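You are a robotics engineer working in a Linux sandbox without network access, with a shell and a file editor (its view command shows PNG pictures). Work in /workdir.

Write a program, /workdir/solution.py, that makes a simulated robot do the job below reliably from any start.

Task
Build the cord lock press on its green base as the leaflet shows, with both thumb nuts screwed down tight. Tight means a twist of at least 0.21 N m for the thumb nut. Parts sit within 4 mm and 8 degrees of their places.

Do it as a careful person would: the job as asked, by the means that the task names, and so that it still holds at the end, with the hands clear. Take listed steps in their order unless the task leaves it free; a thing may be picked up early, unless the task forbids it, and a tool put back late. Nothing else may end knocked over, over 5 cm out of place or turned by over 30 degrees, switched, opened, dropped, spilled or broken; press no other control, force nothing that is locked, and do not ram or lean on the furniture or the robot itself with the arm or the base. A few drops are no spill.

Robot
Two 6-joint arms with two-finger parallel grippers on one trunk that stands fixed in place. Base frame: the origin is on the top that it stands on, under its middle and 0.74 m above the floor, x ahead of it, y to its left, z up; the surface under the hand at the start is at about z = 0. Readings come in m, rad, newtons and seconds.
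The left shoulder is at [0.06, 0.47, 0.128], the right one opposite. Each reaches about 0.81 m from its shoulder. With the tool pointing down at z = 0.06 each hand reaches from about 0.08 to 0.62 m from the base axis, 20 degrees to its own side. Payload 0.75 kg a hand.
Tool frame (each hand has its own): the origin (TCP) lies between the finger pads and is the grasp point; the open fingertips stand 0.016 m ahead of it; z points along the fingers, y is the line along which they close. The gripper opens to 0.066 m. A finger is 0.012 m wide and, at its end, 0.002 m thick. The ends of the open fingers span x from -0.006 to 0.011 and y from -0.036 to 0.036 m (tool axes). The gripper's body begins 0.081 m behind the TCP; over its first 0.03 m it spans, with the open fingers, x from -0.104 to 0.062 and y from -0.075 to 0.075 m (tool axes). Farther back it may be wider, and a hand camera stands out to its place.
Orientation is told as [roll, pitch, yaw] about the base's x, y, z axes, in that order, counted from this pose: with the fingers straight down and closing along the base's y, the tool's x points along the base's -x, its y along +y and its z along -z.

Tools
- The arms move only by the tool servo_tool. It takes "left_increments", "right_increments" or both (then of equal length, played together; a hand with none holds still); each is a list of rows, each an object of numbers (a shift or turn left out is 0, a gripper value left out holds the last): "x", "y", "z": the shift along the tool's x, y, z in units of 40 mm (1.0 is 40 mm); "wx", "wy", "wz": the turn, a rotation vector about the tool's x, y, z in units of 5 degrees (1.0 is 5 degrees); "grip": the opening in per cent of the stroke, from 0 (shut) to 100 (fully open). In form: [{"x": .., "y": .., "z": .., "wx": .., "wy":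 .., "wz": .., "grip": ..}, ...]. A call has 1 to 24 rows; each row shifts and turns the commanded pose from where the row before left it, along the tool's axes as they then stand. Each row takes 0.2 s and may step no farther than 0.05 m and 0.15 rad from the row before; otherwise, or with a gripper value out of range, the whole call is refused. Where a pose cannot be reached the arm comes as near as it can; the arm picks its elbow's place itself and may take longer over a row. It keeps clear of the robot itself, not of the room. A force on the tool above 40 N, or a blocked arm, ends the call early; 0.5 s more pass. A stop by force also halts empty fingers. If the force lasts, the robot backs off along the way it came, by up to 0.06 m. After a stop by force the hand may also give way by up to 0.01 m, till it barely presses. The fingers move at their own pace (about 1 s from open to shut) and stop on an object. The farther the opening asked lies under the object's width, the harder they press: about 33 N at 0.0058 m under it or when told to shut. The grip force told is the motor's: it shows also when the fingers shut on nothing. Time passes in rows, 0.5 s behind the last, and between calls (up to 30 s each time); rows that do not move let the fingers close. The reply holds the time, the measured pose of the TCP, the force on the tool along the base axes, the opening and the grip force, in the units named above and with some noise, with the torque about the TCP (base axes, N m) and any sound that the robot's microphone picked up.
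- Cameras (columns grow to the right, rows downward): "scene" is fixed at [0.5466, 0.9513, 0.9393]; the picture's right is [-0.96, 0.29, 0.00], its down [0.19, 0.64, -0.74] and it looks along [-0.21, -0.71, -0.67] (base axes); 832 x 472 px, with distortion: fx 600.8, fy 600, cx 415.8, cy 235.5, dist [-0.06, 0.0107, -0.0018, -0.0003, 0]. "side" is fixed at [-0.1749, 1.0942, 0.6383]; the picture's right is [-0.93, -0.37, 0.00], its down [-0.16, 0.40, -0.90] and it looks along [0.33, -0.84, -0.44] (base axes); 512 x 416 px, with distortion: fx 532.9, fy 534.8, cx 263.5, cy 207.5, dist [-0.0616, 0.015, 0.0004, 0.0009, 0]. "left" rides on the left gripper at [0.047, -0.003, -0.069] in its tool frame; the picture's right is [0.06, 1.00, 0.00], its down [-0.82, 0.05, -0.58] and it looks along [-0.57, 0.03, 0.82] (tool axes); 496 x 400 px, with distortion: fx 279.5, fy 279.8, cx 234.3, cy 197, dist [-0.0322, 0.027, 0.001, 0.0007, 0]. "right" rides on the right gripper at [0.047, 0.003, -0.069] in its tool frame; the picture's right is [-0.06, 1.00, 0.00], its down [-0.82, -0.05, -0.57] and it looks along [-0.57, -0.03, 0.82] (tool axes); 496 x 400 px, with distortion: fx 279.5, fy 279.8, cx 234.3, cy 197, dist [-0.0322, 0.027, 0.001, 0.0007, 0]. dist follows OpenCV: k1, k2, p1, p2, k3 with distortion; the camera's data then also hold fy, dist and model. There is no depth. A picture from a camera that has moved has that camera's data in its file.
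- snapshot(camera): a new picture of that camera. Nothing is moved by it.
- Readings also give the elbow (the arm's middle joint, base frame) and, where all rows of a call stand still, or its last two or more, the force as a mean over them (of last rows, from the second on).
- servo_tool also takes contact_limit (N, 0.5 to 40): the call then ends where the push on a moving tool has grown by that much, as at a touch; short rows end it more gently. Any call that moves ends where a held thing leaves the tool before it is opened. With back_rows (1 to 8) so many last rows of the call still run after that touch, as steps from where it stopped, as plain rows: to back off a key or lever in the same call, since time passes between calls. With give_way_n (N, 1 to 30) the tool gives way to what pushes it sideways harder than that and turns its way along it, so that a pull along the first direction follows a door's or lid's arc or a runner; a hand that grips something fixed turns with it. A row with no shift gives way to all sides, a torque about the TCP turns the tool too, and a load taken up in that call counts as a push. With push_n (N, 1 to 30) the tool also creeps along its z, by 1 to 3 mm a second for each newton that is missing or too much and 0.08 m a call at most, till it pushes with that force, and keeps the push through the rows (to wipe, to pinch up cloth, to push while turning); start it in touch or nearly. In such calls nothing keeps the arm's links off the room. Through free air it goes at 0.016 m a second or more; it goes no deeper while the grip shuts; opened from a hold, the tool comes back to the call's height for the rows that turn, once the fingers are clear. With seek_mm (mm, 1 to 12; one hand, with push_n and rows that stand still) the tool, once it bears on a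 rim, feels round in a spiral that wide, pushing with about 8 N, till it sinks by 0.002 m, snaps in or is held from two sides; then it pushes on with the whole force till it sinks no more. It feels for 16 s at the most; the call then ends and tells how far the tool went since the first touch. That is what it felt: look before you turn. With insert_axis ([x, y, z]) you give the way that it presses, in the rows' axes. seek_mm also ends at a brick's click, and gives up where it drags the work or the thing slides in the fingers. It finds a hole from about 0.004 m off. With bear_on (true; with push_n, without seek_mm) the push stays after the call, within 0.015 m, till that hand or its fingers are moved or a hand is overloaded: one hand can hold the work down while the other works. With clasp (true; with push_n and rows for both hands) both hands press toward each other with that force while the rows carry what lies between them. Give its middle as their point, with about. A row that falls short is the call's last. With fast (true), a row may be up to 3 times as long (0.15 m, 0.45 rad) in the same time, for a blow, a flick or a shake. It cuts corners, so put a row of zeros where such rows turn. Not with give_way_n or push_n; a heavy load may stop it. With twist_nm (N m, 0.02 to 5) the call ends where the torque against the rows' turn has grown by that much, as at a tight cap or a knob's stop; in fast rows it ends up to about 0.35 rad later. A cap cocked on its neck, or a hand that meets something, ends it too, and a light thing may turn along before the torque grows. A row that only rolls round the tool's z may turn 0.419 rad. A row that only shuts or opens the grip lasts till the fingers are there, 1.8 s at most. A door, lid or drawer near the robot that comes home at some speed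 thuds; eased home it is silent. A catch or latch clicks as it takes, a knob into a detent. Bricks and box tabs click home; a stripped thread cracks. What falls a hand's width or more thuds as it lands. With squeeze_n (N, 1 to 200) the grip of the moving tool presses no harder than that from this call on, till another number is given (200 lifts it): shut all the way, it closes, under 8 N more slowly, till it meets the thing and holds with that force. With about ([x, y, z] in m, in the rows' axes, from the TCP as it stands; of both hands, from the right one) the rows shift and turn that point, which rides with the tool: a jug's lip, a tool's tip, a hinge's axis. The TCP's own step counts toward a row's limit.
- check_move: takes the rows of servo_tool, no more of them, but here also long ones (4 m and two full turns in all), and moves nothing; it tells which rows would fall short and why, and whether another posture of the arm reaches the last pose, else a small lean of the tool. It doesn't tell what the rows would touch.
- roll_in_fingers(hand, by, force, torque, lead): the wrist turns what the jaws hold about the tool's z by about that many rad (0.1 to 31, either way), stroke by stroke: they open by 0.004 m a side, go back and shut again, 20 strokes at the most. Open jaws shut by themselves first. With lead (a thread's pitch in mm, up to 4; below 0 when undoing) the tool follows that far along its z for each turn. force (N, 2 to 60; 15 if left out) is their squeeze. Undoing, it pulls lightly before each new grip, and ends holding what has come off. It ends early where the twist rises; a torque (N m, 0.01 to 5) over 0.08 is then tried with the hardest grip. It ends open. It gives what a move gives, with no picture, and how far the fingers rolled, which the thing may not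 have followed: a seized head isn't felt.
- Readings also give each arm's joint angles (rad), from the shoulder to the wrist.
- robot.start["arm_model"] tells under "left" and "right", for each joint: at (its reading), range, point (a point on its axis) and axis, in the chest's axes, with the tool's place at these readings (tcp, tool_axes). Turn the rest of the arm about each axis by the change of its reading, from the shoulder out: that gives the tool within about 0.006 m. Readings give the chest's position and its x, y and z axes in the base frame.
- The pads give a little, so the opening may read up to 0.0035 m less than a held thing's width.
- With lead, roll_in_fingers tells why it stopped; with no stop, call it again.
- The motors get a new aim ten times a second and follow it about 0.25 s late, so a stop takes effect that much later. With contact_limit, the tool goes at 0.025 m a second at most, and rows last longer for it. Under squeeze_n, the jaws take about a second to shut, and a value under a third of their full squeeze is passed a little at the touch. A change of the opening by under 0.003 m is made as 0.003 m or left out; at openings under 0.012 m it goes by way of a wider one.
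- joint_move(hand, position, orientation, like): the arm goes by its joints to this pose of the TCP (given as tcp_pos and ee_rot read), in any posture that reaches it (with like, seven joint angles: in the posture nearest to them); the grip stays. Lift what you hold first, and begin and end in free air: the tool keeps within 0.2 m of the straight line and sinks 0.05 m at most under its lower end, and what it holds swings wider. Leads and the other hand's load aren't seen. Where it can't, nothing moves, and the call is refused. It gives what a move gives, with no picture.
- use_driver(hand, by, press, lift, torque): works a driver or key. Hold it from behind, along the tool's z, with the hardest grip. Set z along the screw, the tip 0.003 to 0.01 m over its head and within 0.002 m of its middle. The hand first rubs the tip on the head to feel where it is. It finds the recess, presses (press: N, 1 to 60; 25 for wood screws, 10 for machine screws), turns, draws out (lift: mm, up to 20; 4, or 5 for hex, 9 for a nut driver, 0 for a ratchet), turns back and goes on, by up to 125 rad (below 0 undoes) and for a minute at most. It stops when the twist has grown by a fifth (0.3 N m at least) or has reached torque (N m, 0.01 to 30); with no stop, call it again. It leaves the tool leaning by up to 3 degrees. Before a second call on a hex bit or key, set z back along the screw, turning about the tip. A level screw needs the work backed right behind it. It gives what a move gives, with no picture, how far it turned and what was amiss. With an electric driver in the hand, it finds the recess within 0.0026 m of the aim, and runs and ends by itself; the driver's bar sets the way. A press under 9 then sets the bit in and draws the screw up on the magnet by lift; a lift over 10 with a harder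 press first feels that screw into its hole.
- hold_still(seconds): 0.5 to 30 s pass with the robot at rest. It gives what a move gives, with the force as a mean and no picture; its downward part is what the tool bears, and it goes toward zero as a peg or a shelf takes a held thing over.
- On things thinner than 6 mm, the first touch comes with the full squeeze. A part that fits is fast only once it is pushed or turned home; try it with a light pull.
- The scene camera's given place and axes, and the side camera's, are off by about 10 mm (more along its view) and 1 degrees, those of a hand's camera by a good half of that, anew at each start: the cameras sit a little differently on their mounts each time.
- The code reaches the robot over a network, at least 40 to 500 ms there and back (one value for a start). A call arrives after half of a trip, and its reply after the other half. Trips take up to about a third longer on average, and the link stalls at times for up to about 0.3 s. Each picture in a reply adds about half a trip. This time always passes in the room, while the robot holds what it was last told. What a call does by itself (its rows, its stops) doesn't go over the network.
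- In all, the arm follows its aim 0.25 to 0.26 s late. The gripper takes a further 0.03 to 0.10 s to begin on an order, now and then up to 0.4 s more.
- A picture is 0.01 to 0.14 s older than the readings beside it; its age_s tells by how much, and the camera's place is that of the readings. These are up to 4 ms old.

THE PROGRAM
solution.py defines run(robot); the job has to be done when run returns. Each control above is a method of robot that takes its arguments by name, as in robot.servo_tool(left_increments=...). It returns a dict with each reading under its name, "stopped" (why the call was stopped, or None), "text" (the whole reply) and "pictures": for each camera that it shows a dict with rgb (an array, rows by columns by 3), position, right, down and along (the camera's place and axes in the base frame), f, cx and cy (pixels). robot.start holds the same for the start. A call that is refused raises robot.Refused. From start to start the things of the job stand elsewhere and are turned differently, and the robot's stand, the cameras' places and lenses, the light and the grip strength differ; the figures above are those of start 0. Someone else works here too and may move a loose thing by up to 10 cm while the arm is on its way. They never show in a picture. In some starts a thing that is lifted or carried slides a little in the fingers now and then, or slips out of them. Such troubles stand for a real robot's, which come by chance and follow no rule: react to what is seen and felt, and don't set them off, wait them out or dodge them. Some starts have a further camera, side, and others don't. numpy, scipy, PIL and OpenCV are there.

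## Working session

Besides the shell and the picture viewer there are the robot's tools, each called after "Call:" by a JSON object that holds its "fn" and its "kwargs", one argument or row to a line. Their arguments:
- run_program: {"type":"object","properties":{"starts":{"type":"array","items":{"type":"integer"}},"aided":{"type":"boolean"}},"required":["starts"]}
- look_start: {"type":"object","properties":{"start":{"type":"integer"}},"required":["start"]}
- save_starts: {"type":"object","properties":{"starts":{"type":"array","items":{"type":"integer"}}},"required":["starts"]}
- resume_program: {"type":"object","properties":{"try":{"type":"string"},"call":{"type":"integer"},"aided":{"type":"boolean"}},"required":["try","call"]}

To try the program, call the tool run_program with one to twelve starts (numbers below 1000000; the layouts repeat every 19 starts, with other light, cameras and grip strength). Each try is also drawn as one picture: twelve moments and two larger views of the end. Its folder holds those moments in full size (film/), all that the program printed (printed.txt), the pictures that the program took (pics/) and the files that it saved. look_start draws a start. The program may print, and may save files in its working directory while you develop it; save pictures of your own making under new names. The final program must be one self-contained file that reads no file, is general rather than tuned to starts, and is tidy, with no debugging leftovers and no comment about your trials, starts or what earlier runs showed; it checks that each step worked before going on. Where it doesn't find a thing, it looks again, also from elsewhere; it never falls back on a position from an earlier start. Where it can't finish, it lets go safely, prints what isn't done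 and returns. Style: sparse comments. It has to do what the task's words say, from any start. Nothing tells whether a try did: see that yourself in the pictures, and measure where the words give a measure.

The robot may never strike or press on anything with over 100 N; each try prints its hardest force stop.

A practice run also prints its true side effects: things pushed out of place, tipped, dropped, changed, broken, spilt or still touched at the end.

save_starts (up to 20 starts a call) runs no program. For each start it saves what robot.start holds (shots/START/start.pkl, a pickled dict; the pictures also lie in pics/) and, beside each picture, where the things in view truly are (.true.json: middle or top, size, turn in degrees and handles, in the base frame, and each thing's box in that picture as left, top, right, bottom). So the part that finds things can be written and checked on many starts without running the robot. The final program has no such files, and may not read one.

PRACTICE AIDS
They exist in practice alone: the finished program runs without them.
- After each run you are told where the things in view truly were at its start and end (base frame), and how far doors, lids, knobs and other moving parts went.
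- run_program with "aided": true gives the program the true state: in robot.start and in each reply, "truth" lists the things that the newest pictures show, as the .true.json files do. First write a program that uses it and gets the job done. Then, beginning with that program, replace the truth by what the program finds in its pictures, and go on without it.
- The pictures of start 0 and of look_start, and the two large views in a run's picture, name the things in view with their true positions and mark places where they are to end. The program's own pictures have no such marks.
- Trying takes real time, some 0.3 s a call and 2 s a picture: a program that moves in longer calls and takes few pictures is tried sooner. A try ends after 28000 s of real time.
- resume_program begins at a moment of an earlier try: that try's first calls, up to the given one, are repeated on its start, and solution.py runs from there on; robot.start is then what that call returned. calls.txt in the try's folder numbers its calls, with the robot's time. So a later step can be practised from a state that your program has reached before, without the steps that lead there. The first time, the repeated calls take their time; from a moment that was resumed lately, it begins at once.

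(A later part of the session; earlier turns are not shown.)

```bash
cd /workdir; cat src/a_geom.py src/b_vision.py
```

```text
"""Builds the cord lock press, measuring every grasp and fit with the hand cameras."""
from dataclasses import dataclass
from functools import cached_property

import cv2
import numpy as np
from scipy.spatial.transform import Rotation

MM = 1e-3
DEG = np.pi / 180
DOWN = np.diag([-1.0, 1.0, -1.0])
SIDES = {'left': -1, 'right': 1}


class Trouble(Exception):
    """A step did not work and may be tried again."""


# ---------------------------------------------------------------- poses

def rot(*vector):
    return cv2.Rodrigues(np.array(vector, float))[0]


def pose(position=(0, 0, 0), axes=np.eye(3)):
    T = np.eye(4)
    T[:3, :3], T[:3, 3] = axes, position
    return T


def flat(x, y, yaw=0.0, z=0.0):
    return pose((x, y, z), rot(0, 0, yaw))


def up(height):
    return pose((0, 0, height))


def inv(T):
    return pose(-T[:3, :3].T @ T[:3, 3], T[:3, :3].T)


def apply(T, points):
    return np.asarray(points) @ T[:3, :3].T + T[:3, 3]


def step(change):
    return pose(change[:3], rot(*change[3:]))


def gap(A, B):
    D = inv(A) @ B
    return np.r_[D[:3, 3], Rotation.from_matrix(D[:3, :3]).as_rotvec()]


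def adjoint(T):
    R = T[:3, :3]
    return np.block([[R, np.cross(T[:3, 3], R.T).T], [np.zeros((3, 3)), R]])


def norm(v):
    return np.linalg.norm(v, axis=-1)


def unit(v):
    return v / np.maximum(norm(v), 1e-12)[..., None]


def square_up(columns):
    u, _, v = np.linalg.svd(np.array(columns, float).T)
    return u @ v


def heading(T):
    return np.arctan2(T[1, 0], T[0, 0])


def tool_pose(position, yaw, tilt=0.0):
    """Tool whose camera looks along yaw, with the fingers swung forward by tilt."""
    return pose(position, rot(0, 0, yaw) @ rot(0, -tilt, 0) @ DOWN)


# ---------------------------------------------------------------- kinematics

UPPER_ARM = np.array([0.05955, 0, 0.3])
FOREARM, WRIST_TO_TCP = 0.3, 0.1997
JOINT_LOW = np.array([-2.9, -1.7, 0.42, -2.9, 0.25, -2.9])
JOINT_HIGH = np.array([2.9, 1.12, 2.9, 2.9, 2.08, 2.9])


def shoulder(side):
    return np.array([0.06, -0.47 * SIDES[side], 0.128])


def forward(side, q):
    s = SIDES[side]
    return (pose(shoulder(side), rot(0, 0, s * q[0]) @ rot(0, q[1], 0))
            @ pose(UPPER_ARM, rot(0, q[2], 0))
            @ pose((0, 0, FOREARM), rot(0, 0, s * q[3]) @ rot(0, q[4], 0) @ rot(0, 0, s * q[5]))
            @ up(WRIST_TO_TCP))


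def inverse(side, T):
    """Joint angles for a tool pose; beyond reach, those of the stretched arm."""
    s, upper = SIDES[side], norm(UPPER_ARM)
    w = T[:3, 3] - WRIST_TO_TCP * T[:3, 2] - shoulder(side)
    waist, crook = np.arctan2(w[1], w[0]), np.arctan2(UPPER_ARM[0], UPPER_ARM[2])
    bend = np.arccos(np.clip((w @ w - upper ** 2 - FOREARM ** 2) / (2 * upper * FOREARM), -1, 1))
    lift = (np.arctan2(np.hypot(w[0], w[1]), w[2]) - crook
            - np.arctan2(FOREARM * np.sin(bend), upper + FOREARM * np.cos(bend)))
    M = (rot(0, 0, waist) @ rot(0, lift + bend + crook, 0)).T @ T[:3, :3]
    return np.array([s * waist, lift, bend + crook, s * np.arctan2(M[1, 2], M[0, 2]),
                     np.arccos(np.clip(M[2, 2], -1, 1)), s * np.arctan2(M[2, 1], -M[2, 0])])


def joint_room(q):
    return min((q - JOINT_LOW).min(), (JOINT_HIGH - q).min())


def jacobian(side, q):
    T = forward(side, q)
    return np.array([gap(T, forward(side, q + d)) for d in np.eye(6) * 1e-5]).T / 1e-5


# ---------------------------------------------------------------- the things

@dataclass(frozen=True)
class Solid:
    form: str
    x: float
    rx: float
    ry: float
    low: float
    high: float


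def box(length, width, low, high):
    return Solid('box', 0.0, length * MM / 2, width * MM / 2, low * MM, high * MM)


def rods(places, radius, low, high, form='rod'):
    return [Solid(form, x * MM, radius * MM, radius * MM, low * MM, high * MM) for x in places]


def holes(places, radius, low, high):
    return rods(places, radius, low, high, 'hole')


@dataclass(frozen=True, eq=False)
class Kind:
    """The first solid of a shape is the body that has the colour and is gripped."""
    name: str
    colour: str
    count: int
    shape: list

    @property
    def body(self):
        return self.shape[0]

    @property
    def round(self):
        return self.body.form == 'rod'

    @property
    def solids(self):
        return [s for s in self.shape if s.form != 'hole']

    @property
    def height(self):
        return max(s.high for s in self.shape)

    @property
    def size(self):
        return np.hypot(self.body.rx, self.height)


POSTS, POCKETS = (-72, 72), (-36, 0, 36)
BASE = Kind('base', 'green', 1, [box(190, 80, 0, 22), *rods(POSTS, 6, 22, 122.5),
                                 *rods(POSTS, 4, 122.5, 134), *holes(POCKETS, 14.25, 14, 22)])
NEST = Kind('nest', '', 3, [*rods([0], 12.9, 0, 26), *holes([0], 9.6, 3, 26)])
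COLLAR = Kind('collar', 'black', 2, [*rods([0], 12, 0, 20), *holes([0], 6.8, 0, 20)])
SPRING = Kind('spring', 'red', 2, rods([0], 10.8, 0, 44))
PLATE = Kind('plate', '', 1, [box(180, 34, 1, 10.8), *holes(POSTS, 7.25, 1, 10.8),
                              *holes(POCKETS, 6.1, 1, 10.8)])
PUNCH = Kind('punch', 'brass', 3, [*rods([0], 8.9, 28, 38), *rods([0], 4.45, 0, 28)])
BAR = Kind('bar', 'brown', 1, [box(180, 34, 0, 14), *holes(POSTS, 6.65, 0, 14)])
NUT = Kind('nut', 'brass', 2, [*rods([0], 13.6, 3.5, 14), *holes([0], 4.4, 3.5, 14)])
HOLDER = Kind('holder', 'tan', 1, [box(140, 32, 0, 24)])
DRAWING = Kind('drawing on the leaflet', 'green', 1, [box(157, 66, -0.1, 0)])
DRAWING_POSE = pose((0, 0, 46 * MM), rot(63 * DEG, 0, 0))
PARTS = (BAR, PLATE, SPRING, NEST, COLLAR, PUNCH, NUT)


def outline(shape, eye):
    """Points along the edges of a shape, with the piece of edge that each stands for."""
    points, pieces = [], []

    def line(a, b, n):
        a, b = np.array(a), np.array(b)
        points.append(a + (b - a) * (np.arange(n)[:, None] + 0.5) / n)
        pieces.append(np.tile((b - a) / n, (n, 1)))

    for s in shape:
        if s.form == 'box':
            corners = [(s.rx, s.ry), (-s.rx, s.ry), (-s.rx, -s.ry), (s.rx, -s.ry)]
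            for i, (a, b) in enumerate(zip(corners, corners[1:] + corners[:1])):
                line((*a, s.low), (*a, s.high), 3)
                for z in (s.low, s.high):
                    line((*a, z), (*b, z), 12 if i % 2 else 36)
            continue
        n = 32 if s.rx > 8 * MM else 20
        angle = (np.arange(n) + 0.5) * 2 * np.pi / n
        cos, sin = s.rx * np.cos(angle), s.rx * np.sin(angle)
        for z in (s.low, s.high):
            points.append(np.c_[s.x + cos, sin, np.full(n, z)])
            pieces.append(np.c_[-sin, cos, np.zeros(n)] * 2 * np.pi / n)
        if s.form == 'rod':
            dx, dy = eye[0] - s.x, eye[1]
            half = np.arccos(s.rx / max(np.hypot(dx, dy), 1.01 * s.rx))
            for a in np.arctan2(dy, dx) + np.array([-half, half]):
                rim = (s.x + s.rx * np.cos(a), s.rx * np.sin(a))
                line((*rim, s.low), (*rim, s.high), int(4 + (s.high - s.low) / (5 * MM)))
    return np.vstack(points), np.vstack(pieces)


def hidden(shape, eye, points, skin=0.2 * MM):
    """Which points the shape, thinner by skin, hides from the eye."""
    ray = eye - points
    ray = np.where(np.abs(ray) < 1e-9, 1e-9, ray)

    def slab(axis, low, high):
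        a, b = (low - points[:, axis]) / ray[:, axis], (high - points[:, axis]) / ray[:, axis]
        return np.minimum(a, b), np.maximum(a, b)

    def tube(x, radius):
        o, d = points[:, :2] - (x, 0), ray[:, :2]
        a, b = (d * d).sum(1), (o * d).sum(1)
        square = b * b - a * ((o * o).sum(1) - radius ** 2)
        root = np.sqrt(np.maximum(square, 0))
        return np.where(square > 0, (-b - root) / a, 9), np.where(square > 0, (root - b) / a, -9)

    def span(s, by):
        if s.form == 'box':
            parts = [slab(0, by - s.rx, s.rx - by), slab(1, by - s.ry, s.ry - by)]
        else:
            parts = [tube(s.x, s.rx - by)]
        enter, leave = zip(*parts, slab(2, s.low + by, s.high - by))
        return np.maximum(np.max(enter, 0), 0), np.minimum(np.min(leave, 0), 1)

    bores = [span(s, -abs(skin)) for s in shape if s.form == 'hole']
    result = np.zeros(len(points), bool)
    for s in shape:
        if s.form != 'hole':
            enter, leave = span(s, skin)
            hit = leave > enter
            for a, b in bores:
                hit &= (a > enter) | (b < leave)
            result |= hit
    return result


# ---------------------------------------------------------------- pictures

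FINGER_HULLS = MM * np.array([
    [(-6, 0, 17), (6, 0, 17), (6, 3, 17), (26, 0, -47), (24, 22, -45), (-12, 0, -30),
     (-12, 20, -50), (20, 0, -60)],
    [(x, y, z) for x, z in ((24, -45), (31, -54), (20, -62), (-5, -55)) for y in (0, 45)]])


def nominal_mount(side):
    s = SIDES[side]
    return pose((0.047, 0.0028 * s, -0.0688), square_up(
        [(-0.06 * s, 0.9982, 0), (-0.8168, -0.049 * s, -0.5748), (-0.5738, -0.0344 * s, 0.8183)]))


def sample(image, uv):
    grid = uv.astype(np.float32).reshape(len(uv), -1, 2)
    values = cv2.remap(image, grid[..., 0], grid[..., 1], cv2.INTER_LINEAR,
                       borderMode=cv2.BORDER_REPLICATE)
    return values.reshape(uv.shape[:-1] + image.shape[2:])


def blur(image, sigma):
    return cv2.GaussianBlur(image.astype(np.float32), (0, 0), sigma)


class View:
    """A hand camera's picture and what can be read from it."""

    def __init__(self, side, picture, joints, opening):
        self.side, self.joints, self.opening, self.rgb = side, joints, opening, picture['rgb']
        self.size = np.array(self.rgb.shape[1::-1])
        self.focal = np.array([picture['f'], picture.get('fy', picture['f'])])
        self.centre = np.array([picture['cx'], picture['cy']])
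        self.dist = picture.get('dist', np.zeros(5))
        self.camera = forward(side, joints) @ nominal_mount(side)
        self.free = np.ones(self.rgb.shape[:2], np.float32)
        self.masks = {}

    def pixels(self, points):
        xy = np.clip(points[..., :2] / np.maximum(points[..., 2:], 1e-4), -1.6, 1.6)
        x, y, r = xy[..., 0], xy[..., 1], (xy ** 2).sum(-1)
        k1, k2, p1, p2, k3 = self.dist
        g = 1 + r * (k1 + r * (k2 + r * k3))
        bent = np.stack([x * g + 2 * p1 * x * y + p2 * (r + 2 * x * x),
                         y * g + 2 * p2 * x * y + p1 * (r + 2 * y * y)], -1)
        return bent * self.focal + self.centre

    def motion(self, T, points):
        """Pixels of points that ride on pose T, and how a small change of T moves them."""
        seen = apply(T, points)
        uv = self.pixels(seen)
        shift = np.stack([self.pixels(seen + 1e-5 * axis) - uv for axis in T[:3, :3].T], -1) / 1e-5
        return uv, np.concatenate([shift, np.cross(points[:, None], shift)], -1)

    def block_fingers(self, mount):
        self.free[:] = 1
        for sign in (-1, 1):
            for hull in FINGER_HULLS:
                p = apply(inv(mount), (hull + (0, self.opening / 2, 0)) * (1, sign, 1))
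                uv = p[:, :2] / np.maximum(p[:, 2:], 3 * MM) * self.focal + self.centre
                cv2.fillConvexPoly(self.free, cv2.convexHull(uv.astype(np.int32)), 0)
        self.free[[0, -1]] = self.free[:, [0, -1]] = 0
        self.free = cv2.erode(self.free, np.ones((5, 5), np.uint8))

    @cached_property
    def linear(self):
        return (self.rgb.astype(np.float32) / 255) ** 2.2

    @cached_property
    def tones(self):
        """Redness, yellowness and lightness as log ratios to the table's grey."""
        log = np.log(blur(self.rgb, 0.8) + 4)
        tones = np.stack([log[..., 0] - log[..., 1], log[..., 1] - log[..., 2], log.mean(2)])
        grey = (np.abs(tones[0] - 0.05) < 0.2) & (np.abs(tones[1] - 0.03) < 0.2) & (tones[2] > 4.1)
        return tones - np.median(tones[:, grey] if grey.any() else tones[:, 0], 1)[:, None, None]

    def mask(self, colour):
        if colour not in self.masks:
            red, yellow, light = self.tones
            self.masks[colour] = blur({
                'green': (red < -0.15) & (yellow > 0.05),
                'red': (red > 0.5) & (yellow < 0.25),
                'brass': (yellow > 0.42 - 0.5 * np.clip(light, 0, 0.4)) & (red > -0.12) & (red < 0.5),
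                'brown': (red > 0.25) & (red < 0.7) & (yellow > 0.1) & (yellow < 0.5),
                'tan': (red > 0.1) & (red < 0.4) & (yellow > 0.2) & (yellow < 0.6),
                'black': (light < -0.8) & (np.abs(red) < 0.3) & (np.abs(yellow) < 0.3),
            }[colour], 0.8)
        return self.masks[colour]

    @cached_property
    def edges(self):
        """The products of the picture's gradients: uu, uv and vv."""
        smooth = np.log(blur(self.rgb, 1.0) + 30)
        du, dv = (cv2.Sobel(smooth, cv2.CV_32F, *order, scale=1 / 8) for order in ((1, 0), (0, 1)))
        tensor = blur(np.stack([(du * du).sum(2), (du * dv).sum(2), (dv * dv).sum(2)], -1), 0.7)
        return tensor / (tensor[..., :1] + tensor[..., 2:] + 0.035 ** 2)


def search(image, uv, normals, reach):
    """Offset along each normal to the likeliest edge, and its strength in grey levels."""
    along = np.arange(-reach - 1.5, reach + 1.6, 0.5)
    across = normals[:, None, ::-1] * (-1, 1) * np.array([-1.2, 0, 1.2])[:, None]
    profile = sample(image, uv[:, None, None] + along[:, None, None] * normals[:, None, None]
                     + across[:, None]).mean(2)
    slope = norm(profile[:, 3:-1] + profile[:, 4:] - profile[:, 1:-3] - profile[:, :-4])
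    slope *= 39 / (profile.mean((1, 2))[:, None] + 1e-3) ** 0.55
    along, middle = along[3:-3], slope[:, 1:-1]
    peaks = (middle >= slope[:, :-2]) & (middle > slope[:, 2:])
    merit = peaks * np.sqrt(middle) * np.exp(-(along / reach) ** 2)
    rows, best = np.arange(len(uv)), merit.argmax(1)
    a, b, c = (slope[rows, best + i] for i in range(3))
    offset = along[best] + np.clip(0.25 * (a - c) / np.minimum(a - 2 * b + c, -1e-6), -0.5, 0.5)
    return offset, b * peaks.any(1)


@dataclass
class Match:
    """A correction to a pose, what the picture tells about it, and how well things agree."""
    change: np.ndarray
    information: np.ndarray
    edge_score: float
    colour_score: float
    length: float


class Fit:
    """Fits a kind's model to one view, from pose T in the camera frame with covariance cov."""

    def __init__(self, view, kind, T, cov, blockers=()):
        self.view, self.kind, self.T, self.cov, self.blockers = view, kind, T, cov, blockers

    def clear(self, T, points):
        seen = apply(T, points)
        ok = (seen[:, 2] > 0.02) & (sample(self.view.free, self.view.pixels(seen)) > 0.9)
        for kind, B in self.blockers:
            back = inv(B)
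            ok &= ~hidden(kind.shape, back[:3, 3], apply(back, seen), -0.5 * MM)
        return ok

    def contour(self, T):
        """Visible edge points with their normals in the picture and the pixels they span."""
        eye = inv(T)[:3, 3]
        points, pieces = outline(self.kind.shape, eye)
        if self.kind is SPRING:
            side = unit(np.cross(pieces, points - eye)) * MM
            a, b = (hidden(self.kind.shape, eye, eye + 3 * (points + s - eye), 0) for s in (side, -side))
            ok = a != b
        else:
            ok = ~hidden(self.kind.shape, eye, points)
        ok &= self.clear(T, points)
        points, pieces = points[ok], pieces[ok]
        run = (self.view.pixels(apply(T, points + 0.01 * pieces)) - self.view.pixels(apply(T, points))) * 100
        return points, unit(run)[:, ::-1] * (-1, 1), norm(run)

    def halo(self, T):
        """Points within and around the body's silhouette, weighted to tell its colour from the rest."""
        body = self.kind.body
        points = outline([body], inv(T)[:3, 3])[0]
        uv = self.view.pixels(apply(T, points)).astype(np.float32)
        loop = cv2.convexHull(uv, returnPoints=False)[:, 0]
        loop = np.r_[loop, loop[0]]
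        way = np.r_[0, np.cumsum(norm(np.diff(uv[loop], axis=0)))]
        rim = np.stack([np.interp(np.linspace(0, way[-1], 32, endpoint=False), way, c)
                        for c in points[loop].T], 1)
        middle = np.array([0, 0, (body.low + body.high) / 2])
        scales = np.repeat([0.6, 0.87, 1.15, 1.45], len(rim))
        points = middle + scales[:, None] * (np.tile(rim, (4, 1)) - middle)
        ok = self.clear(T, points)
        inside, outside = ok & (scales < 1), ok & (scales > 1)
        weights = inside / max(inside.sum(), 8) - outside / max(outside.sum(), 8)
        return points[ok], weights[ok]

    def colours(self, T):
        """The colour's mask; for a spring, with the gaps between its coils filled."""
        mask = self.view.mask(self.kind.colour)
        if self.kind is not SPRING:
            return mask
        size = int(np.clip(9 * MM * self.view.focal[0] / max(T[2, 3], 0.05), 3, 31)) | 1
        disc = cv2.getStructuringElement(cv2.MORPH_ELLIPSE, (size, size))
        return blur(cv2.morphologyEx((mask > 0.35).astype(np.uint8), cv2.MORPH_CLOSE, disc), 1.0)

    def coarse(self, points, normals, spans):
        """Draws poses from the prior and narrows down on those that suit edges and colour."""
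        thin = slice(None, None, len(points) // 90 + 1)
        uv, moves = self.view.motion(self.T, points[thin])
        nu, nv = normals[thin].T
        edge_weights = np.c_[nu * nu, 2 * nu * nv, nv * nv] * (spans[thin] / spans[thin].sum())[:, None]
        if self.kind.colour:
            halo, halo_weights = self.halo(self.T)
            mask = self.colours(self.T)
        root = np.linalg.cholesky(self.cov + 1e-12 * np.eye(6))
        mean, spread = np.zeros(6), np.eye(6)
        noise = np.random.default_rng(0).normal(size=(1500, 6))
        for _ in range(4):
            draws = mean + noise @ spread.T
            changes = draws @ root.T
            score = -0.012 * (draws ** 2).sum(1)
            if self.kind is not SPRING:
                at = uv + np.tensordot(changes, moves, (1, 2))
                score += (sample(self.view.edges, at) * sample(self.view.free, at)[..., None]
                          * edge_weights).sum((1, 2))
            if self.kind.colour and len(halo):
                halo_uv, halo_moves = self.view.motion(self.T, halo)
                at = halo_uv + np.tensordot(changes, halo_moves, (1, 2))
                score += (sample(mask, at) - 0.5) * sample(self.view.free, at) @ halo_weights
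            best = draws[np.argsort(-score)[:30]]
            mean, apart = best[:3].mean(0), best - best[0]
            spread = np.linalg.cholesky(0.6 * apart.T @ apart / len(best) + 1e-4 * np.eye(6))
        return root @ best[0]

    def run(self):
        view, change = self.view, np.zeros(6)
        points, normals, spans = self.contour(self.T)
        if len(points) < 8 or spans.sum() < 20:
            return None
        moves = view.motion(self.T, points)[1]
        if np.einsum('nij,jk,nik->n', moves, self.cov, moves).mean() > 1.3 ** 2:
            change = self.coarse(points, normals, spans)
        mask = self.colours(self.T) if self.kind.colour else None
        image = mask[..., None] if self.kind is SPRING else view.linear
        for reach in (3.5, 2.5, 2.0):
            T = self.T @ step(change)
            points, normals, spans = self.contour(T)
            if len(points) < 8:
                return None
            uv, moves = view.motion(T, points)
            offsets, strength = search(image, uv, normals, reach)
            slopes = np.einsum('ni,nij->nj', normals, moves)
            shares = np.minimum(spans / 5, 1)
            trust = shares * np.clip(strength / 8 - 0.25, 0, 1) * min(1, 50 / shares.sum())
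            sigma = (0.3 if self.kind is not SPRING else 0.6) * reach
            wanted = offsets + slopes @ change
            for _ in range(3):
                misses = wanted - slopes @ change
                weighted = slopes.T * trust / (sigma ** 2 + misses ** 2)
                information = weighted @ slopes
                change = self.cov @ np.linalg.solve(np.eye(6) + information @ self.cov, weighted @ wanted)
        agrees = (np.abs(wanted - slopes @ change) < 1.7 * sigma) & (strength > 3.5)
        colour_score = 1.0
        if self.kind.colour:
            halo, halo_weights = self.halo(T)
            colour_score = sample(mask, view.pixels(apply(T, halo))) @ halo_weights if len(halo) else 0.0
        return Match(change, information, agrees @ spans / spans.sum(), colour_score, spans.sum())


def finger_lines(opening):
    """Points and directions along the fingers' edges, in the tool frame."""
    lines = MM * np.array([[(-3.2, 0, 14.5), (-10.6, 0, -29.5)], [(-1.8, 0, 16.5), (2.6, 0, 16.5)],
                           [(8.3, 1.4, 14.5), (17.4, 19.6, -29.5)]]) + (0, opening / 2 + 0.7 * MM, 0)
    points, runs = [], []
    for sign in (-1, 1):
        for (a, b), n in zip(lines * (1, sign, 1), (24, 6, 24)):
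            points.append(a + (b - a) * np.linspace(0, 1, n)[:, None])
            runs.append(np.tile(unit(b - a), (n, 1)))
    return np.vstack(points), np.vstack(runs)


def finger_corners(views):
    """The fingers' foremost corners: what stays dark in most pictures taken wide open."""
    light = np.percentile([view.tones[2] for view in views], 65, axis=0)
    dark = cv2.morphologyEx((light < -0.5).astype(np.uint8), cv2.MORPH_OPEN, np.ones((3, 3), np.uint8))
    _, labels, stats, _ = cv2.connectedComponentsWithStats(dark)
    uv = np.argwhere((dark > 0) & (stats[labels, cv2.CC_STAT_AREA] > 3000))[:, ::-1]
    halves = [uv[sign * (uv[:, 0] - views[0].centre[0]) > 0] for sign in (-1, 1)]
    return np.array([half[np.argmin(sign * half[:, 0] + 1.5 * half[:, 1])]
                     for sign, half in zip((-1, 1), halves)])


def fit_fingers(views, mount):
    """The camera's place on its hand, from where its pictures show the fingers."""
    prior = np.diag(np.array([4 * MM, 4 * MM, 8 * MM, 0.008, 0.008, 0.008]) ** -2.0)
    wide = [view for view in views if view.opening > 0.06]
    corners, change = finger_corners(wide), np.zeros(6)
    tips = np.array([(7 * MM, sign * (wide[0].opening / 2 + MM), 16.5 * MM) for sign in (-1, 1)])
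    for _ in range(4):
        T = inv(mount @ step(change))
        uv, moves = wide[0].motion(T, tips)
        slopes = -moves.reshape(4, 6) @ adjoint(inv(T))
        change = np.linalg.solve(prior + slopes.T @ slopes, slopes.T @ ((corners - uv).ravel() + slopes @ change))
    for reach in (12, 8, 5, 3, 2, 2):
        slopes, wanted = [], []
        T = inv(mount @ step(change))
        for view in views:
            points, runs = finger_lines(view.opening)
            uv, moves = view.motion(T, points)
            normals = unit(view.pixels(apply(T, points + runs * 1e-4)) - uv)[:, ::-1] * (-1, 1)
            offsets, strength = search(view.linear, uv, normals, reach)
            ok = (strength > 12) & (uv > 5).all(1) & (uv < view.size - 5).all(1)
            slopes.append(-np.einsum('ni,nij->nj', normals, moves)[ok] @ adjoint(inv(T)))
            wanted.append(offsets[ok] + slopes[-1] @ change)
        slopes, wanted = np.vstack(slopes), np.concatenate(wanted)
        for _ in range(4):
            weighted = slopes.T * 0.1 / ((reach / 4) ** 2 + (wanted - slopes @ change) ** 2)
            change = np.linalg.solve(prior + weighted @ slopes, weighted @ wanted)
    debug('fingers', len(wanted), np.percentile(np.abs(wanted - slopes @ change), [50, 90]))
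    return mount @ step(change)
```

```bash
cd /workdir; cat src/c_map.py src/d_find.py src/e_arm.py
```

```text
# ---------------------------------------------------------------- what is known of the room

def spread(*sigmas):
    return np.diag(np.square(sigmas))


def on_table(shift, turn=1e-5):
    return spread(shift, shift, 0.15 * MM, 1e-5, 1e-5, turn)


@dataclass(eq=False)
class Thing:
    """local is the pose on the parent: the table (None), another thing or a hand's camera."""
    kind: Kind
    local: np.ndarray
    parent: object
    slot: slice


class Map:
    """A Kalman filter over the arms' errors and the poses of the things."""
    SLACK = spread(*np.repeat([0.6 * MM, 0.0017], 3))

    def __init__(self):
        self.cov = np.zeros((0, 0))
        self.things = []
        self.offsets = {side: np.zeros(6) for side in SIDES}
        self.mount = {side: nominal_mount(side) for side in SIDES}
        self.slack = {side: np.zeros(6) for side in SIDES}
        self.last_joints = {side: np.zeros(6) for side in SIDES}
        self.offset_slot = {side: self.grow(self.offset_cov(side)) for side in SIDES}
        at_tips = adjoint(inv(self.mount['left']) @ up(10 * MM))
        mount_cov = at_tips @ spread(0.3 * MM, 0.3 * MM, 0.6 * MM, .01, .005, .004) @ at_tips.T
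        self.mount_slot = {side: self.grow(mount_cov) for side in SIDES}
        self.slack_slot = {side: self.grow(self.SLACK) for side in SIDES}

    @staticmethod
    def offset_cov(side):
        """Joint readings may be degrees off, yet leave the fingertips within millimetres."""
        J = jacobian(side, inverse(side, tool_pose((0.3, -0.15 * SIDES[side], 0.2), 0)))[:3]
        return np.linalg.inv(np.linalg.inv(spread(.03, .02, .02, .07, .03, .05)) + J.T @ J / 0.008 ** 2)

    def grow(self, cov):
        n = len(self.cov)
        self.cov = np.pad(self.cov, (0, 6))
        self.cov[n:, n:] = cov
        return slice(n, n + 6)

    def add(self, kind, T, cov):
        self.things.append(Thing(kind, T, None, self.grow(cov)))
        return self.things[-1]

    def forget(self, thing):
        self.things.remove(thing)
        if thing.slot.stop == len(self.cov):
            self.cov = self.cov[:-6, :-6]

    def attach(self, thing, parent, local, cov):
        thing.parent, thing.local = parent, local
        self.cov[thing.slot] = self.cov[:, thing.slot] = 0
        self.cov[thing.slot, thing.slot] = cov

    def loosen(self, thing, cov):
        self.cov[thing.slot, thing.slot] += cov

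    def tool(self, side, joints):
        """The true tool pose at these joint readings."""
        return forward(side, joints + self.offsets[side]) @ step(self.slack[side])

    def joints(self, side, T):
        """The joint readings at which the tool is truly at T."""
        return inverse(side, T @ inv(step(self.slack[side]))) - self.offsets[side]

    def where(self, thing):
        if isinstance(thing.parent, Thing):
            return self.where(thing.parent) @ thing.local
        return thing.local

    def in_view(self, thing, view):
        return thing.local if thing.parent == view.side else inv(view.camera) @ self.where(thing)

    def aim(self, view):
        view.camera = self.tool(view.side, view.joints) @ self.mount[view.side]

    def enter(self, view):
        """Begins work on a picture: the arm's small unmodelled error fades as its posture changes."""
        side, slot = view.side, self.slack_slot[view.side]
        keep = 0.85 * np.exp(-norm(view.joints - self.last_joints[side]) / 0.6)
        self.last_joints[side] = view.joints
        self.slack[side] = self.slack[side] * keep
        self.cov[slot] *= keep
        self.cov[:, slot] *= keep
        self.cov[slot, slot] += (1 - keep ** 2) * self.SLACK
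        view.block_fingers(self.mount[side])
        self.aim(view)

    def sensitivity(self, thing, view):
        """How the errors of the filter's state move a thing in a view."""
        side = view.side
        H = np.zeros((6, len(self.cov)))
        H[:, thing.slot] = np.eye(6)
        if thing.parent == side:
            return H
        if thing.parent is not None:
            H[:, thing.parent.slot] = adjoint(inv(thing.local))
        by_camera = -adjoint(inv(self.in_view(thing, view)))
        by_tool = by_camera @ adjoint(inv(self.mount[side]))
        H[:, self.mount_slot[side]] = by_camera
        H[:, self.slack_slot[side]] = by_tool
        H[:, self.offset_slot[side]] = by_tool @ jacobian(side, view.joints + self.offsets[side])
        return H

    def blockers(self, thing, view):
        """The other things near the line of sight, with their poses in the view."""
        sight = unit(self.in_view(thing, view)[:3, 3])
        others = [(other.kind, self.in_view(other, view)) for other in self.things
                  if other is not thing and (other.parent not in SIDES or other.parent == view.side)]
        return [(kind, T) for kind, T in others
                if norm(np.cross(T[:3, 3], sight)) < kind.size + thing.kind.size]

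    def match(self, thing, view):
        H, T = self.sensitivity(thing, view), self.in_view(thing, view)
        return Fit(view, thing.kind, T, H @ self.cov @ H.T, self.blockers(thing, view)).run()

    def measure(self, thing, view):
        """Refines the map by a thing; True if it is seen, False if it is missing, None if hidden."""
        match = self.match(thing, view)
        if match is None:
            return None
        if match.edge_score < 0.45 or match.colour_score < 0.3:
            return False
        H = self.sensitivity(thing, view)
        PH = self.cov @ H.T
        prior = H @ PH
        change = PH @ np.linalg.solve(prior + 1e-14 * np.eye(6), match.change)
        self.cov -= PH @ np.linalg.solve(np.eye(6) + match.information @ prior, match.information) @ PH.T
        self.cov = (self.cov + self.cov.T) / 2
        for side in SIDES:
            self.offsets[side] = self.offsets[side] + change[self.offset_slot[side]]
            self.mount[side] = self.mount[side] @ step(change[self.mount_slot[side]])
            self.slack[side] = self.slack[side] + change[self.slack_slot[side]]
        for other in self.things:
            other.local = other.local @ step(change[other.slot])
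        self.aim(view)
        return True


# ---------------------------------------------------------------- finding things

CELL = 1.5 * MM
GRID_ORIGIN, GRID_SHAPE = np.array([-0.03, -0.6]), (496, 768)


def from_above(view, image, level):
    """An image laid out on the plane z = level, and how well the view shows each cell."""
    cells = np.stack(np.mgrid[3.5:GRID_SHAPE[0]:8, 3.5:GRID_SHAPE[1]:8], -1)
    points = np.dstack([GRID_ORIGIN + cells * CELL, np.full(cells.shape[:2], level)])
    seen = apply(inv(view.camera), points)
    steep = np.clip((view.camera[2, 3] - level) / norm(seen) - 0.45, 0, 1)
    coarse = np.dstack([view.pixels(seen), steep / norm(seen) ** 2 * (seen[..., 2] > 0.05)])
    fine = cv2.resize(coarse.astype(np.float32), GRID_SHAPE[::-1])
    return sample(image, fine[..., :2]), sample(view.free, fine[..., :2]) * fine[..., 2]


def balanced(inside, outside):
    return (inside / inside.sum() - outside / outside.sum()).astype(np.float32)


def kernel_axes(reach, yaw=0.0):
    x, y = np.mgrid[-int(reach / CELL):int(reach / CELL) + 1, -int(reach / CELL):int(reach / CELL) + 1] * CELL
    return x * np.cos(yaw) + y * np.sin(yaw), y * np.cos(yaw) - x * np.sin(yaw)


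def evidence(view, kind):
    """How much each cell looks like a kind (of long kinds: like a piece of it) in one view."""
    body, r = kind.body, np.hypot(*kernel_axes(0.03))
    if kind.colour:
        level = DRAWING_POSE[2, 3] if kind is DRAWING else 0.4 * body.low + 0.6 * body.high
        image, weight = from_above(view, view.mask(kind.colour), level)
        kernel = balanced(r < 0.85 * body.rx, (r > body.rx + 0.009) & (r < 0.03)) if kind.round else None
    else:
        image, weight = from_above(view, view.tones[2], body.high)
        bore = kind.shape[-1].rx
        kernel = balanced((r > bore + MM / 2) & (r < bore + 3 * MM), (r > bore / 2) & (r < bore - MM / 2))
    if kernel is None:
        return image, weight
    response = cv2.filter2D(image, -1, kernel)
    if kind is NEST:
        outer = balanced((r > bore) & (r < body.rx), (r > body.rx + MM) & (r < body.rx + 5 * MM))
        response = np.minimum(response, 2 * cv2.filter2D(image, -1, outer))
    if not kind.colour:
        response = np.clip(response / 0.35, 0, 1)
    return response, cv2.erode(weight, np.ones((13, 13), np.uint8))


def overview(layers):
    return sum(a * w for a, w in layers) / (sum(w for _, w in layers) + 0.5)


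def hints(views, kind):
    """Poses at which a kind may stand, the likeliest first."""
    score = overview([evidence(view, kind) for view in views])
    yaws, body = np.zeros(GRID_SHAPE), kind.body
    if not kind.round:
        layer, score = score, np.full(GRID_SHAPE, -1.0)
        for yaw in np.arange(-180, 0, 2 if kind is PLATE else 5) * DEG:
            x, y = np.abs(kernel_axes(body.rx + 0.02, yaw))
            if kind is PLATE:
                inside = np.any([np.hypot(x - s.x, y) < 2.5 * MM for s in kind.shape[1:]], 0)
            else:
                inside = (x < body.rx) & (y < body.ry)
            around = (x < body.rx + 0.015) & (y < body.ry + 0.015) & ~inside
            response = cv2.filter2D(layer, -1, balanced(inside, around))
            yaws[response > score] = yaw
            score = np.maximum(score, response)
    found = []
    for _ in range(2 * kind.count + 2):
        cell = np.unravel_index(score.argmax(), GRID_SHAPE)
        if score[cell] < 0.12:
            break
        T = flat(*(GRID_ORIGIN + np.array(cell) * CELL), yaws[cell])
        found.append(T @ DRAWING_POSE if kind is DRAWING else T)
        cv2.circle(score, (int(cell[1]), int(cell[0])), int((body.ry + 0.01) / CELL), -1, -1)
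    return found


def guess_cov(kind, shift):
    cov = on_table(shift, 1e-5 if kind.round else shift / 0.12)
    if kind is DRAWING:
        tilted = adjoint(inv(DRAWING_POSE))
        cov = tilted @ (4 * cov + spread(0, 0, 2 * MM, 0.01, 0, 0)) @ tilted.T
    return cov


def rate(world, views, kind, T, shift):
    """How well the best placed views agree that a kind stands near T."""
    scores = []
    thing = world.add(kind, T, guess_cov(kind, shift))
    for view in sorted(views, key=lambda v: norm(v.camera[:3, 3] - T[:3, 3] - (0, 0, 0.1))):
        seen = inv(view.camera) @ T
        centre = apply(seen, [(0, 0, kind.body.high)])
        if len(scores) == 5 or seen[2, 3] < 0.03 or sample(view.free, view.pixels(centre))[0] < 1:
            continue
        match = world.match(thing, view)
        if match:
            scores.append(match.edge_score * min(1, 0.5 + match.colour_score))
    world.forget(thing)
    return np.mean(sorted(scores)[len(scores) // 3:]) if scores else 0.0


def footprint(kind, T):
    body = kind.body
    n = int((body.rx - body.ry) / 0.01) * 2 + 1
    return apply(T, np.outer(np.linspace(-1, 1, n) * (body.rx - body.ry), (1, 0, 0)))[:, :2], body.ry


def overlap(kind, T, other, B):
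    (a, ra), (b, rb) = footprint(kind, T), footprint(other, B)
    return norm(a[:, None] - b).min() < ra + rb - 6 * MM


def discover(world, views, kinds, shift=2.5 * MM):
    """Adds to the map what the views show of the kinds that it lacks."""
    def lacking(kind):
        return kind.count - sum(t.kind is kind for t in world.things)

    def taken(kind, T):
        return any(overlap(kind, T, t.kind, t.local) for t in world.things if t.parent is None)

    for view in views:
        world.aim(view)
        view.block_fingers(world.mount[view.side])
    rated = [(rate(world, views, kind, T, shift), T, kind) for kind in kinds if lacking(kind)
             for T in hints(views, kind) if not taken(kind, T)]
    for score, T, kind in sorted(rated, key=lambda r: -r[0]):
        debug('rated', kind, score, T)
        if score > 0.6 and lacking(kind) and not taken(kind, T):
            world.add(kind, T, guess_cov(kind, shift))


def find_clutter(world, views):
    """Places where something dark or coloured stands that is none of the known things."""
    layers = []
    for view in views:
        red, yellow, light = view.tones
        odd = (light < -0.7) | (np.abs(red) > 0.2) | (np.abs(yellow) > 0.2)
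        layers.append(from_above(view, odd.astype(np.float32), 12 * MM))
    cells = np.argwhere(blur(overview(layers), 1.5)[::4, ::4] > 0.7) * 4
    places = GRID_ORIGIN + cells * CELL
    for thing in world.things:
        spine, radius = footprint(thing.kind, thing.local)
        places = places[norm(places[:, None] - spine).min(1) > 1.4 * radius + 6 * MM]
    return places


# ---------------------------------------------------------------- moving an arm

SAG = np.array([0, 0.016, 0.010, 0, 0, 0])
FRICTION = np.array([3.5, 9, 8, 2, 3, 4]) * 1e-3
MOST_LAG = np.array([25, 35, 35, 25, 25, 25]) * 1e-3
FULL_OPENING = 0.066


class Link:
    """The robot, with its latest readings."""

    def __init__(self, robot):
        self.robot, self.state = robot, robot.start

    def call(self, control, **arguments):
        reply = getattr(self.robot, control)(**arguments)
        if 'clock' in reply:
            self.state = reply
        return reply


class Arm:
    """Moves in joint readings: command is the motors' aim, strain how they lean on their friction."""

    def __init__(self, link, side):
        self.link, self.side = link, side
        self.command = self.joints - SAG
        self.strain = np.zeros(6)

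    def read(self, name):
        return self.link.state[f'{self.side}_{name}']

    @property
    def joints(self):
        """The joint readings, steadied by the reading of the tool's pose."""
        q = np.delete(self.read('joint angles'), 2)
        axes = Rotation.from_euler('xyz', self.read('ee_rot')).as_matrix() @ DOWN
        miss = gap(forward(self.side, q), pose(self.read('tcp_pos'), axes))
        J = jacobian(self.side, q)
        weighted = J.T * np.repeat([0.3 * MM, 0.001], 3) ** -2.0
        return q + np.linalg.solve(weighted @ J + np.eye(6) / 0.0005 ** 2, weighted @ miss)

    @property
    def opening(self):
        return self.read('width')

    def picture(self):
        reply = self.link.call('snapshot', camera=self.side)
        return View(self.side, reply['pictures'][self.side], self.joints, self.opening)

    def play(self, commands, opening=None, **options):
        """One row for each command."""
        for start in range(0, len(commands), 24):
            rows = []
            for q in commands[start:start + 24]:
                d = gap(forward(self.side, self.command), forward(self.side, q))
                values = np.r_[d[:3] / 0.04, d[3:] / (5 * DEG)].tolist()
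                rows.append(dict(zip(('x', 'y', 'z', 'wx', 'wy', 'wz'), values)))
                self.strain = np.clip(self.strain + (q - self.command) / FRICTION, -1, 1)
                self.command = q
            if opening is not None:
                rows[0]['grip'] = float(np.clip(100 * opening / FULL_OPENING, 0, 100))
            reply = self.link.call('servo_tool', **{f'{self.side}_increments': rows}, **options)
            if reply['stopped']:
                self.command = self.joints - SAG
                raise Trouble(f"the {self.side} arm stopped: {reply['stopped']}")

    def eased(self, path, pace=1.0):
        """Commands along a path of joint readings that start and end gently."""
        corners = np.array([self.command] + [q - SAG for q in path])
        dense = np.vstack([np.linspace(a, b, 8, endpoint=False) for a, b in zip(corners, corners[1:])]
                          + [corners[-1]])
        poses = [forward(self.side, q) for q in dense]
        gaps = np.array([gap(a, b) for a, b in zip(poses, poses[1:])])
        way = np.r_[0, np.cumsum(np.maximum(norm(gaps[:, :3]) / 0.04, norm(gaps[:, 3:]) / 0.13) + 1e-6)]
        rows = int(way[-1] / pace) + 3
        speeds = np.minimum(np.minimum(np.arange(rows) + 1, rows - np.arange(rows)), 3)
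        marks = np.cumsum(speeds) / speeds.sum() * way[-1]
        return list(np.stack([np.interp(marks, way, c) for c in dense.T], 1))

    def move(self, path, opening=None, pace=1.0):
        self.play(self.eased(path, pace), opening)

    def nudge(self, goal):
        """A short move that allows for friction; the light wrist makes up for the heavy joints."""
        q = self.joints
        change = goal - q
        left_over = change[:3] * (np.abs(change[:3]) < (0.0012, 0.003, 0.005))
        J = np.kron(np.eye(2), forward(self.side, q)[:3, :3]) @ jacobian(self.side, q)
        level = J[[0, 1, 5]]
        change += np.r_[-left_over, np.linalg.solve(level[:, 3:], level[:, :3] @ left_over)]
        change[3:] *= np.abs(change[3:]) > 0.0012
        start = self.command + FRICTION * (np.sign(change) - self.strain) * (change != 0)
        rows = int(max(norm(J[:3] @ change) / (5 * MM), norm(J[3:] @ change) / 0.03)) + 1
        end = start + change
        end = np.clip(end, goal - SAG - MOST_LAG, goal - SAG + MOST_LAG)
        self.play(list(np.linspace(start, end, rows + 1)[1:]))

    def miss(self, goal):
        """How far the tool is from a goal: sideways, upward and turned."""
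        here, there = forward(self.side, self.joints), forward(self.side, goal)
        off = here[:3, 3] - there[:3, 3]
        return norm(off[:2]), off[2], norm(gap(here, there)[3:])

    def trim(self, goal, sideways=0.5 * MM, upward=1.2 * MM, tries=10):
        for n in range(tries):
            off, high, turned = self.miss(goal)
            if off < sideways and abs(high) < upward and turned < 0.012:
                debug('trim', n, off, high, turned)
                return
            self.nudge(goal)
        debug('trim', tries, *self.miss(goal))

    def grip(self, opening):
        self.play([self.command], opening)
```

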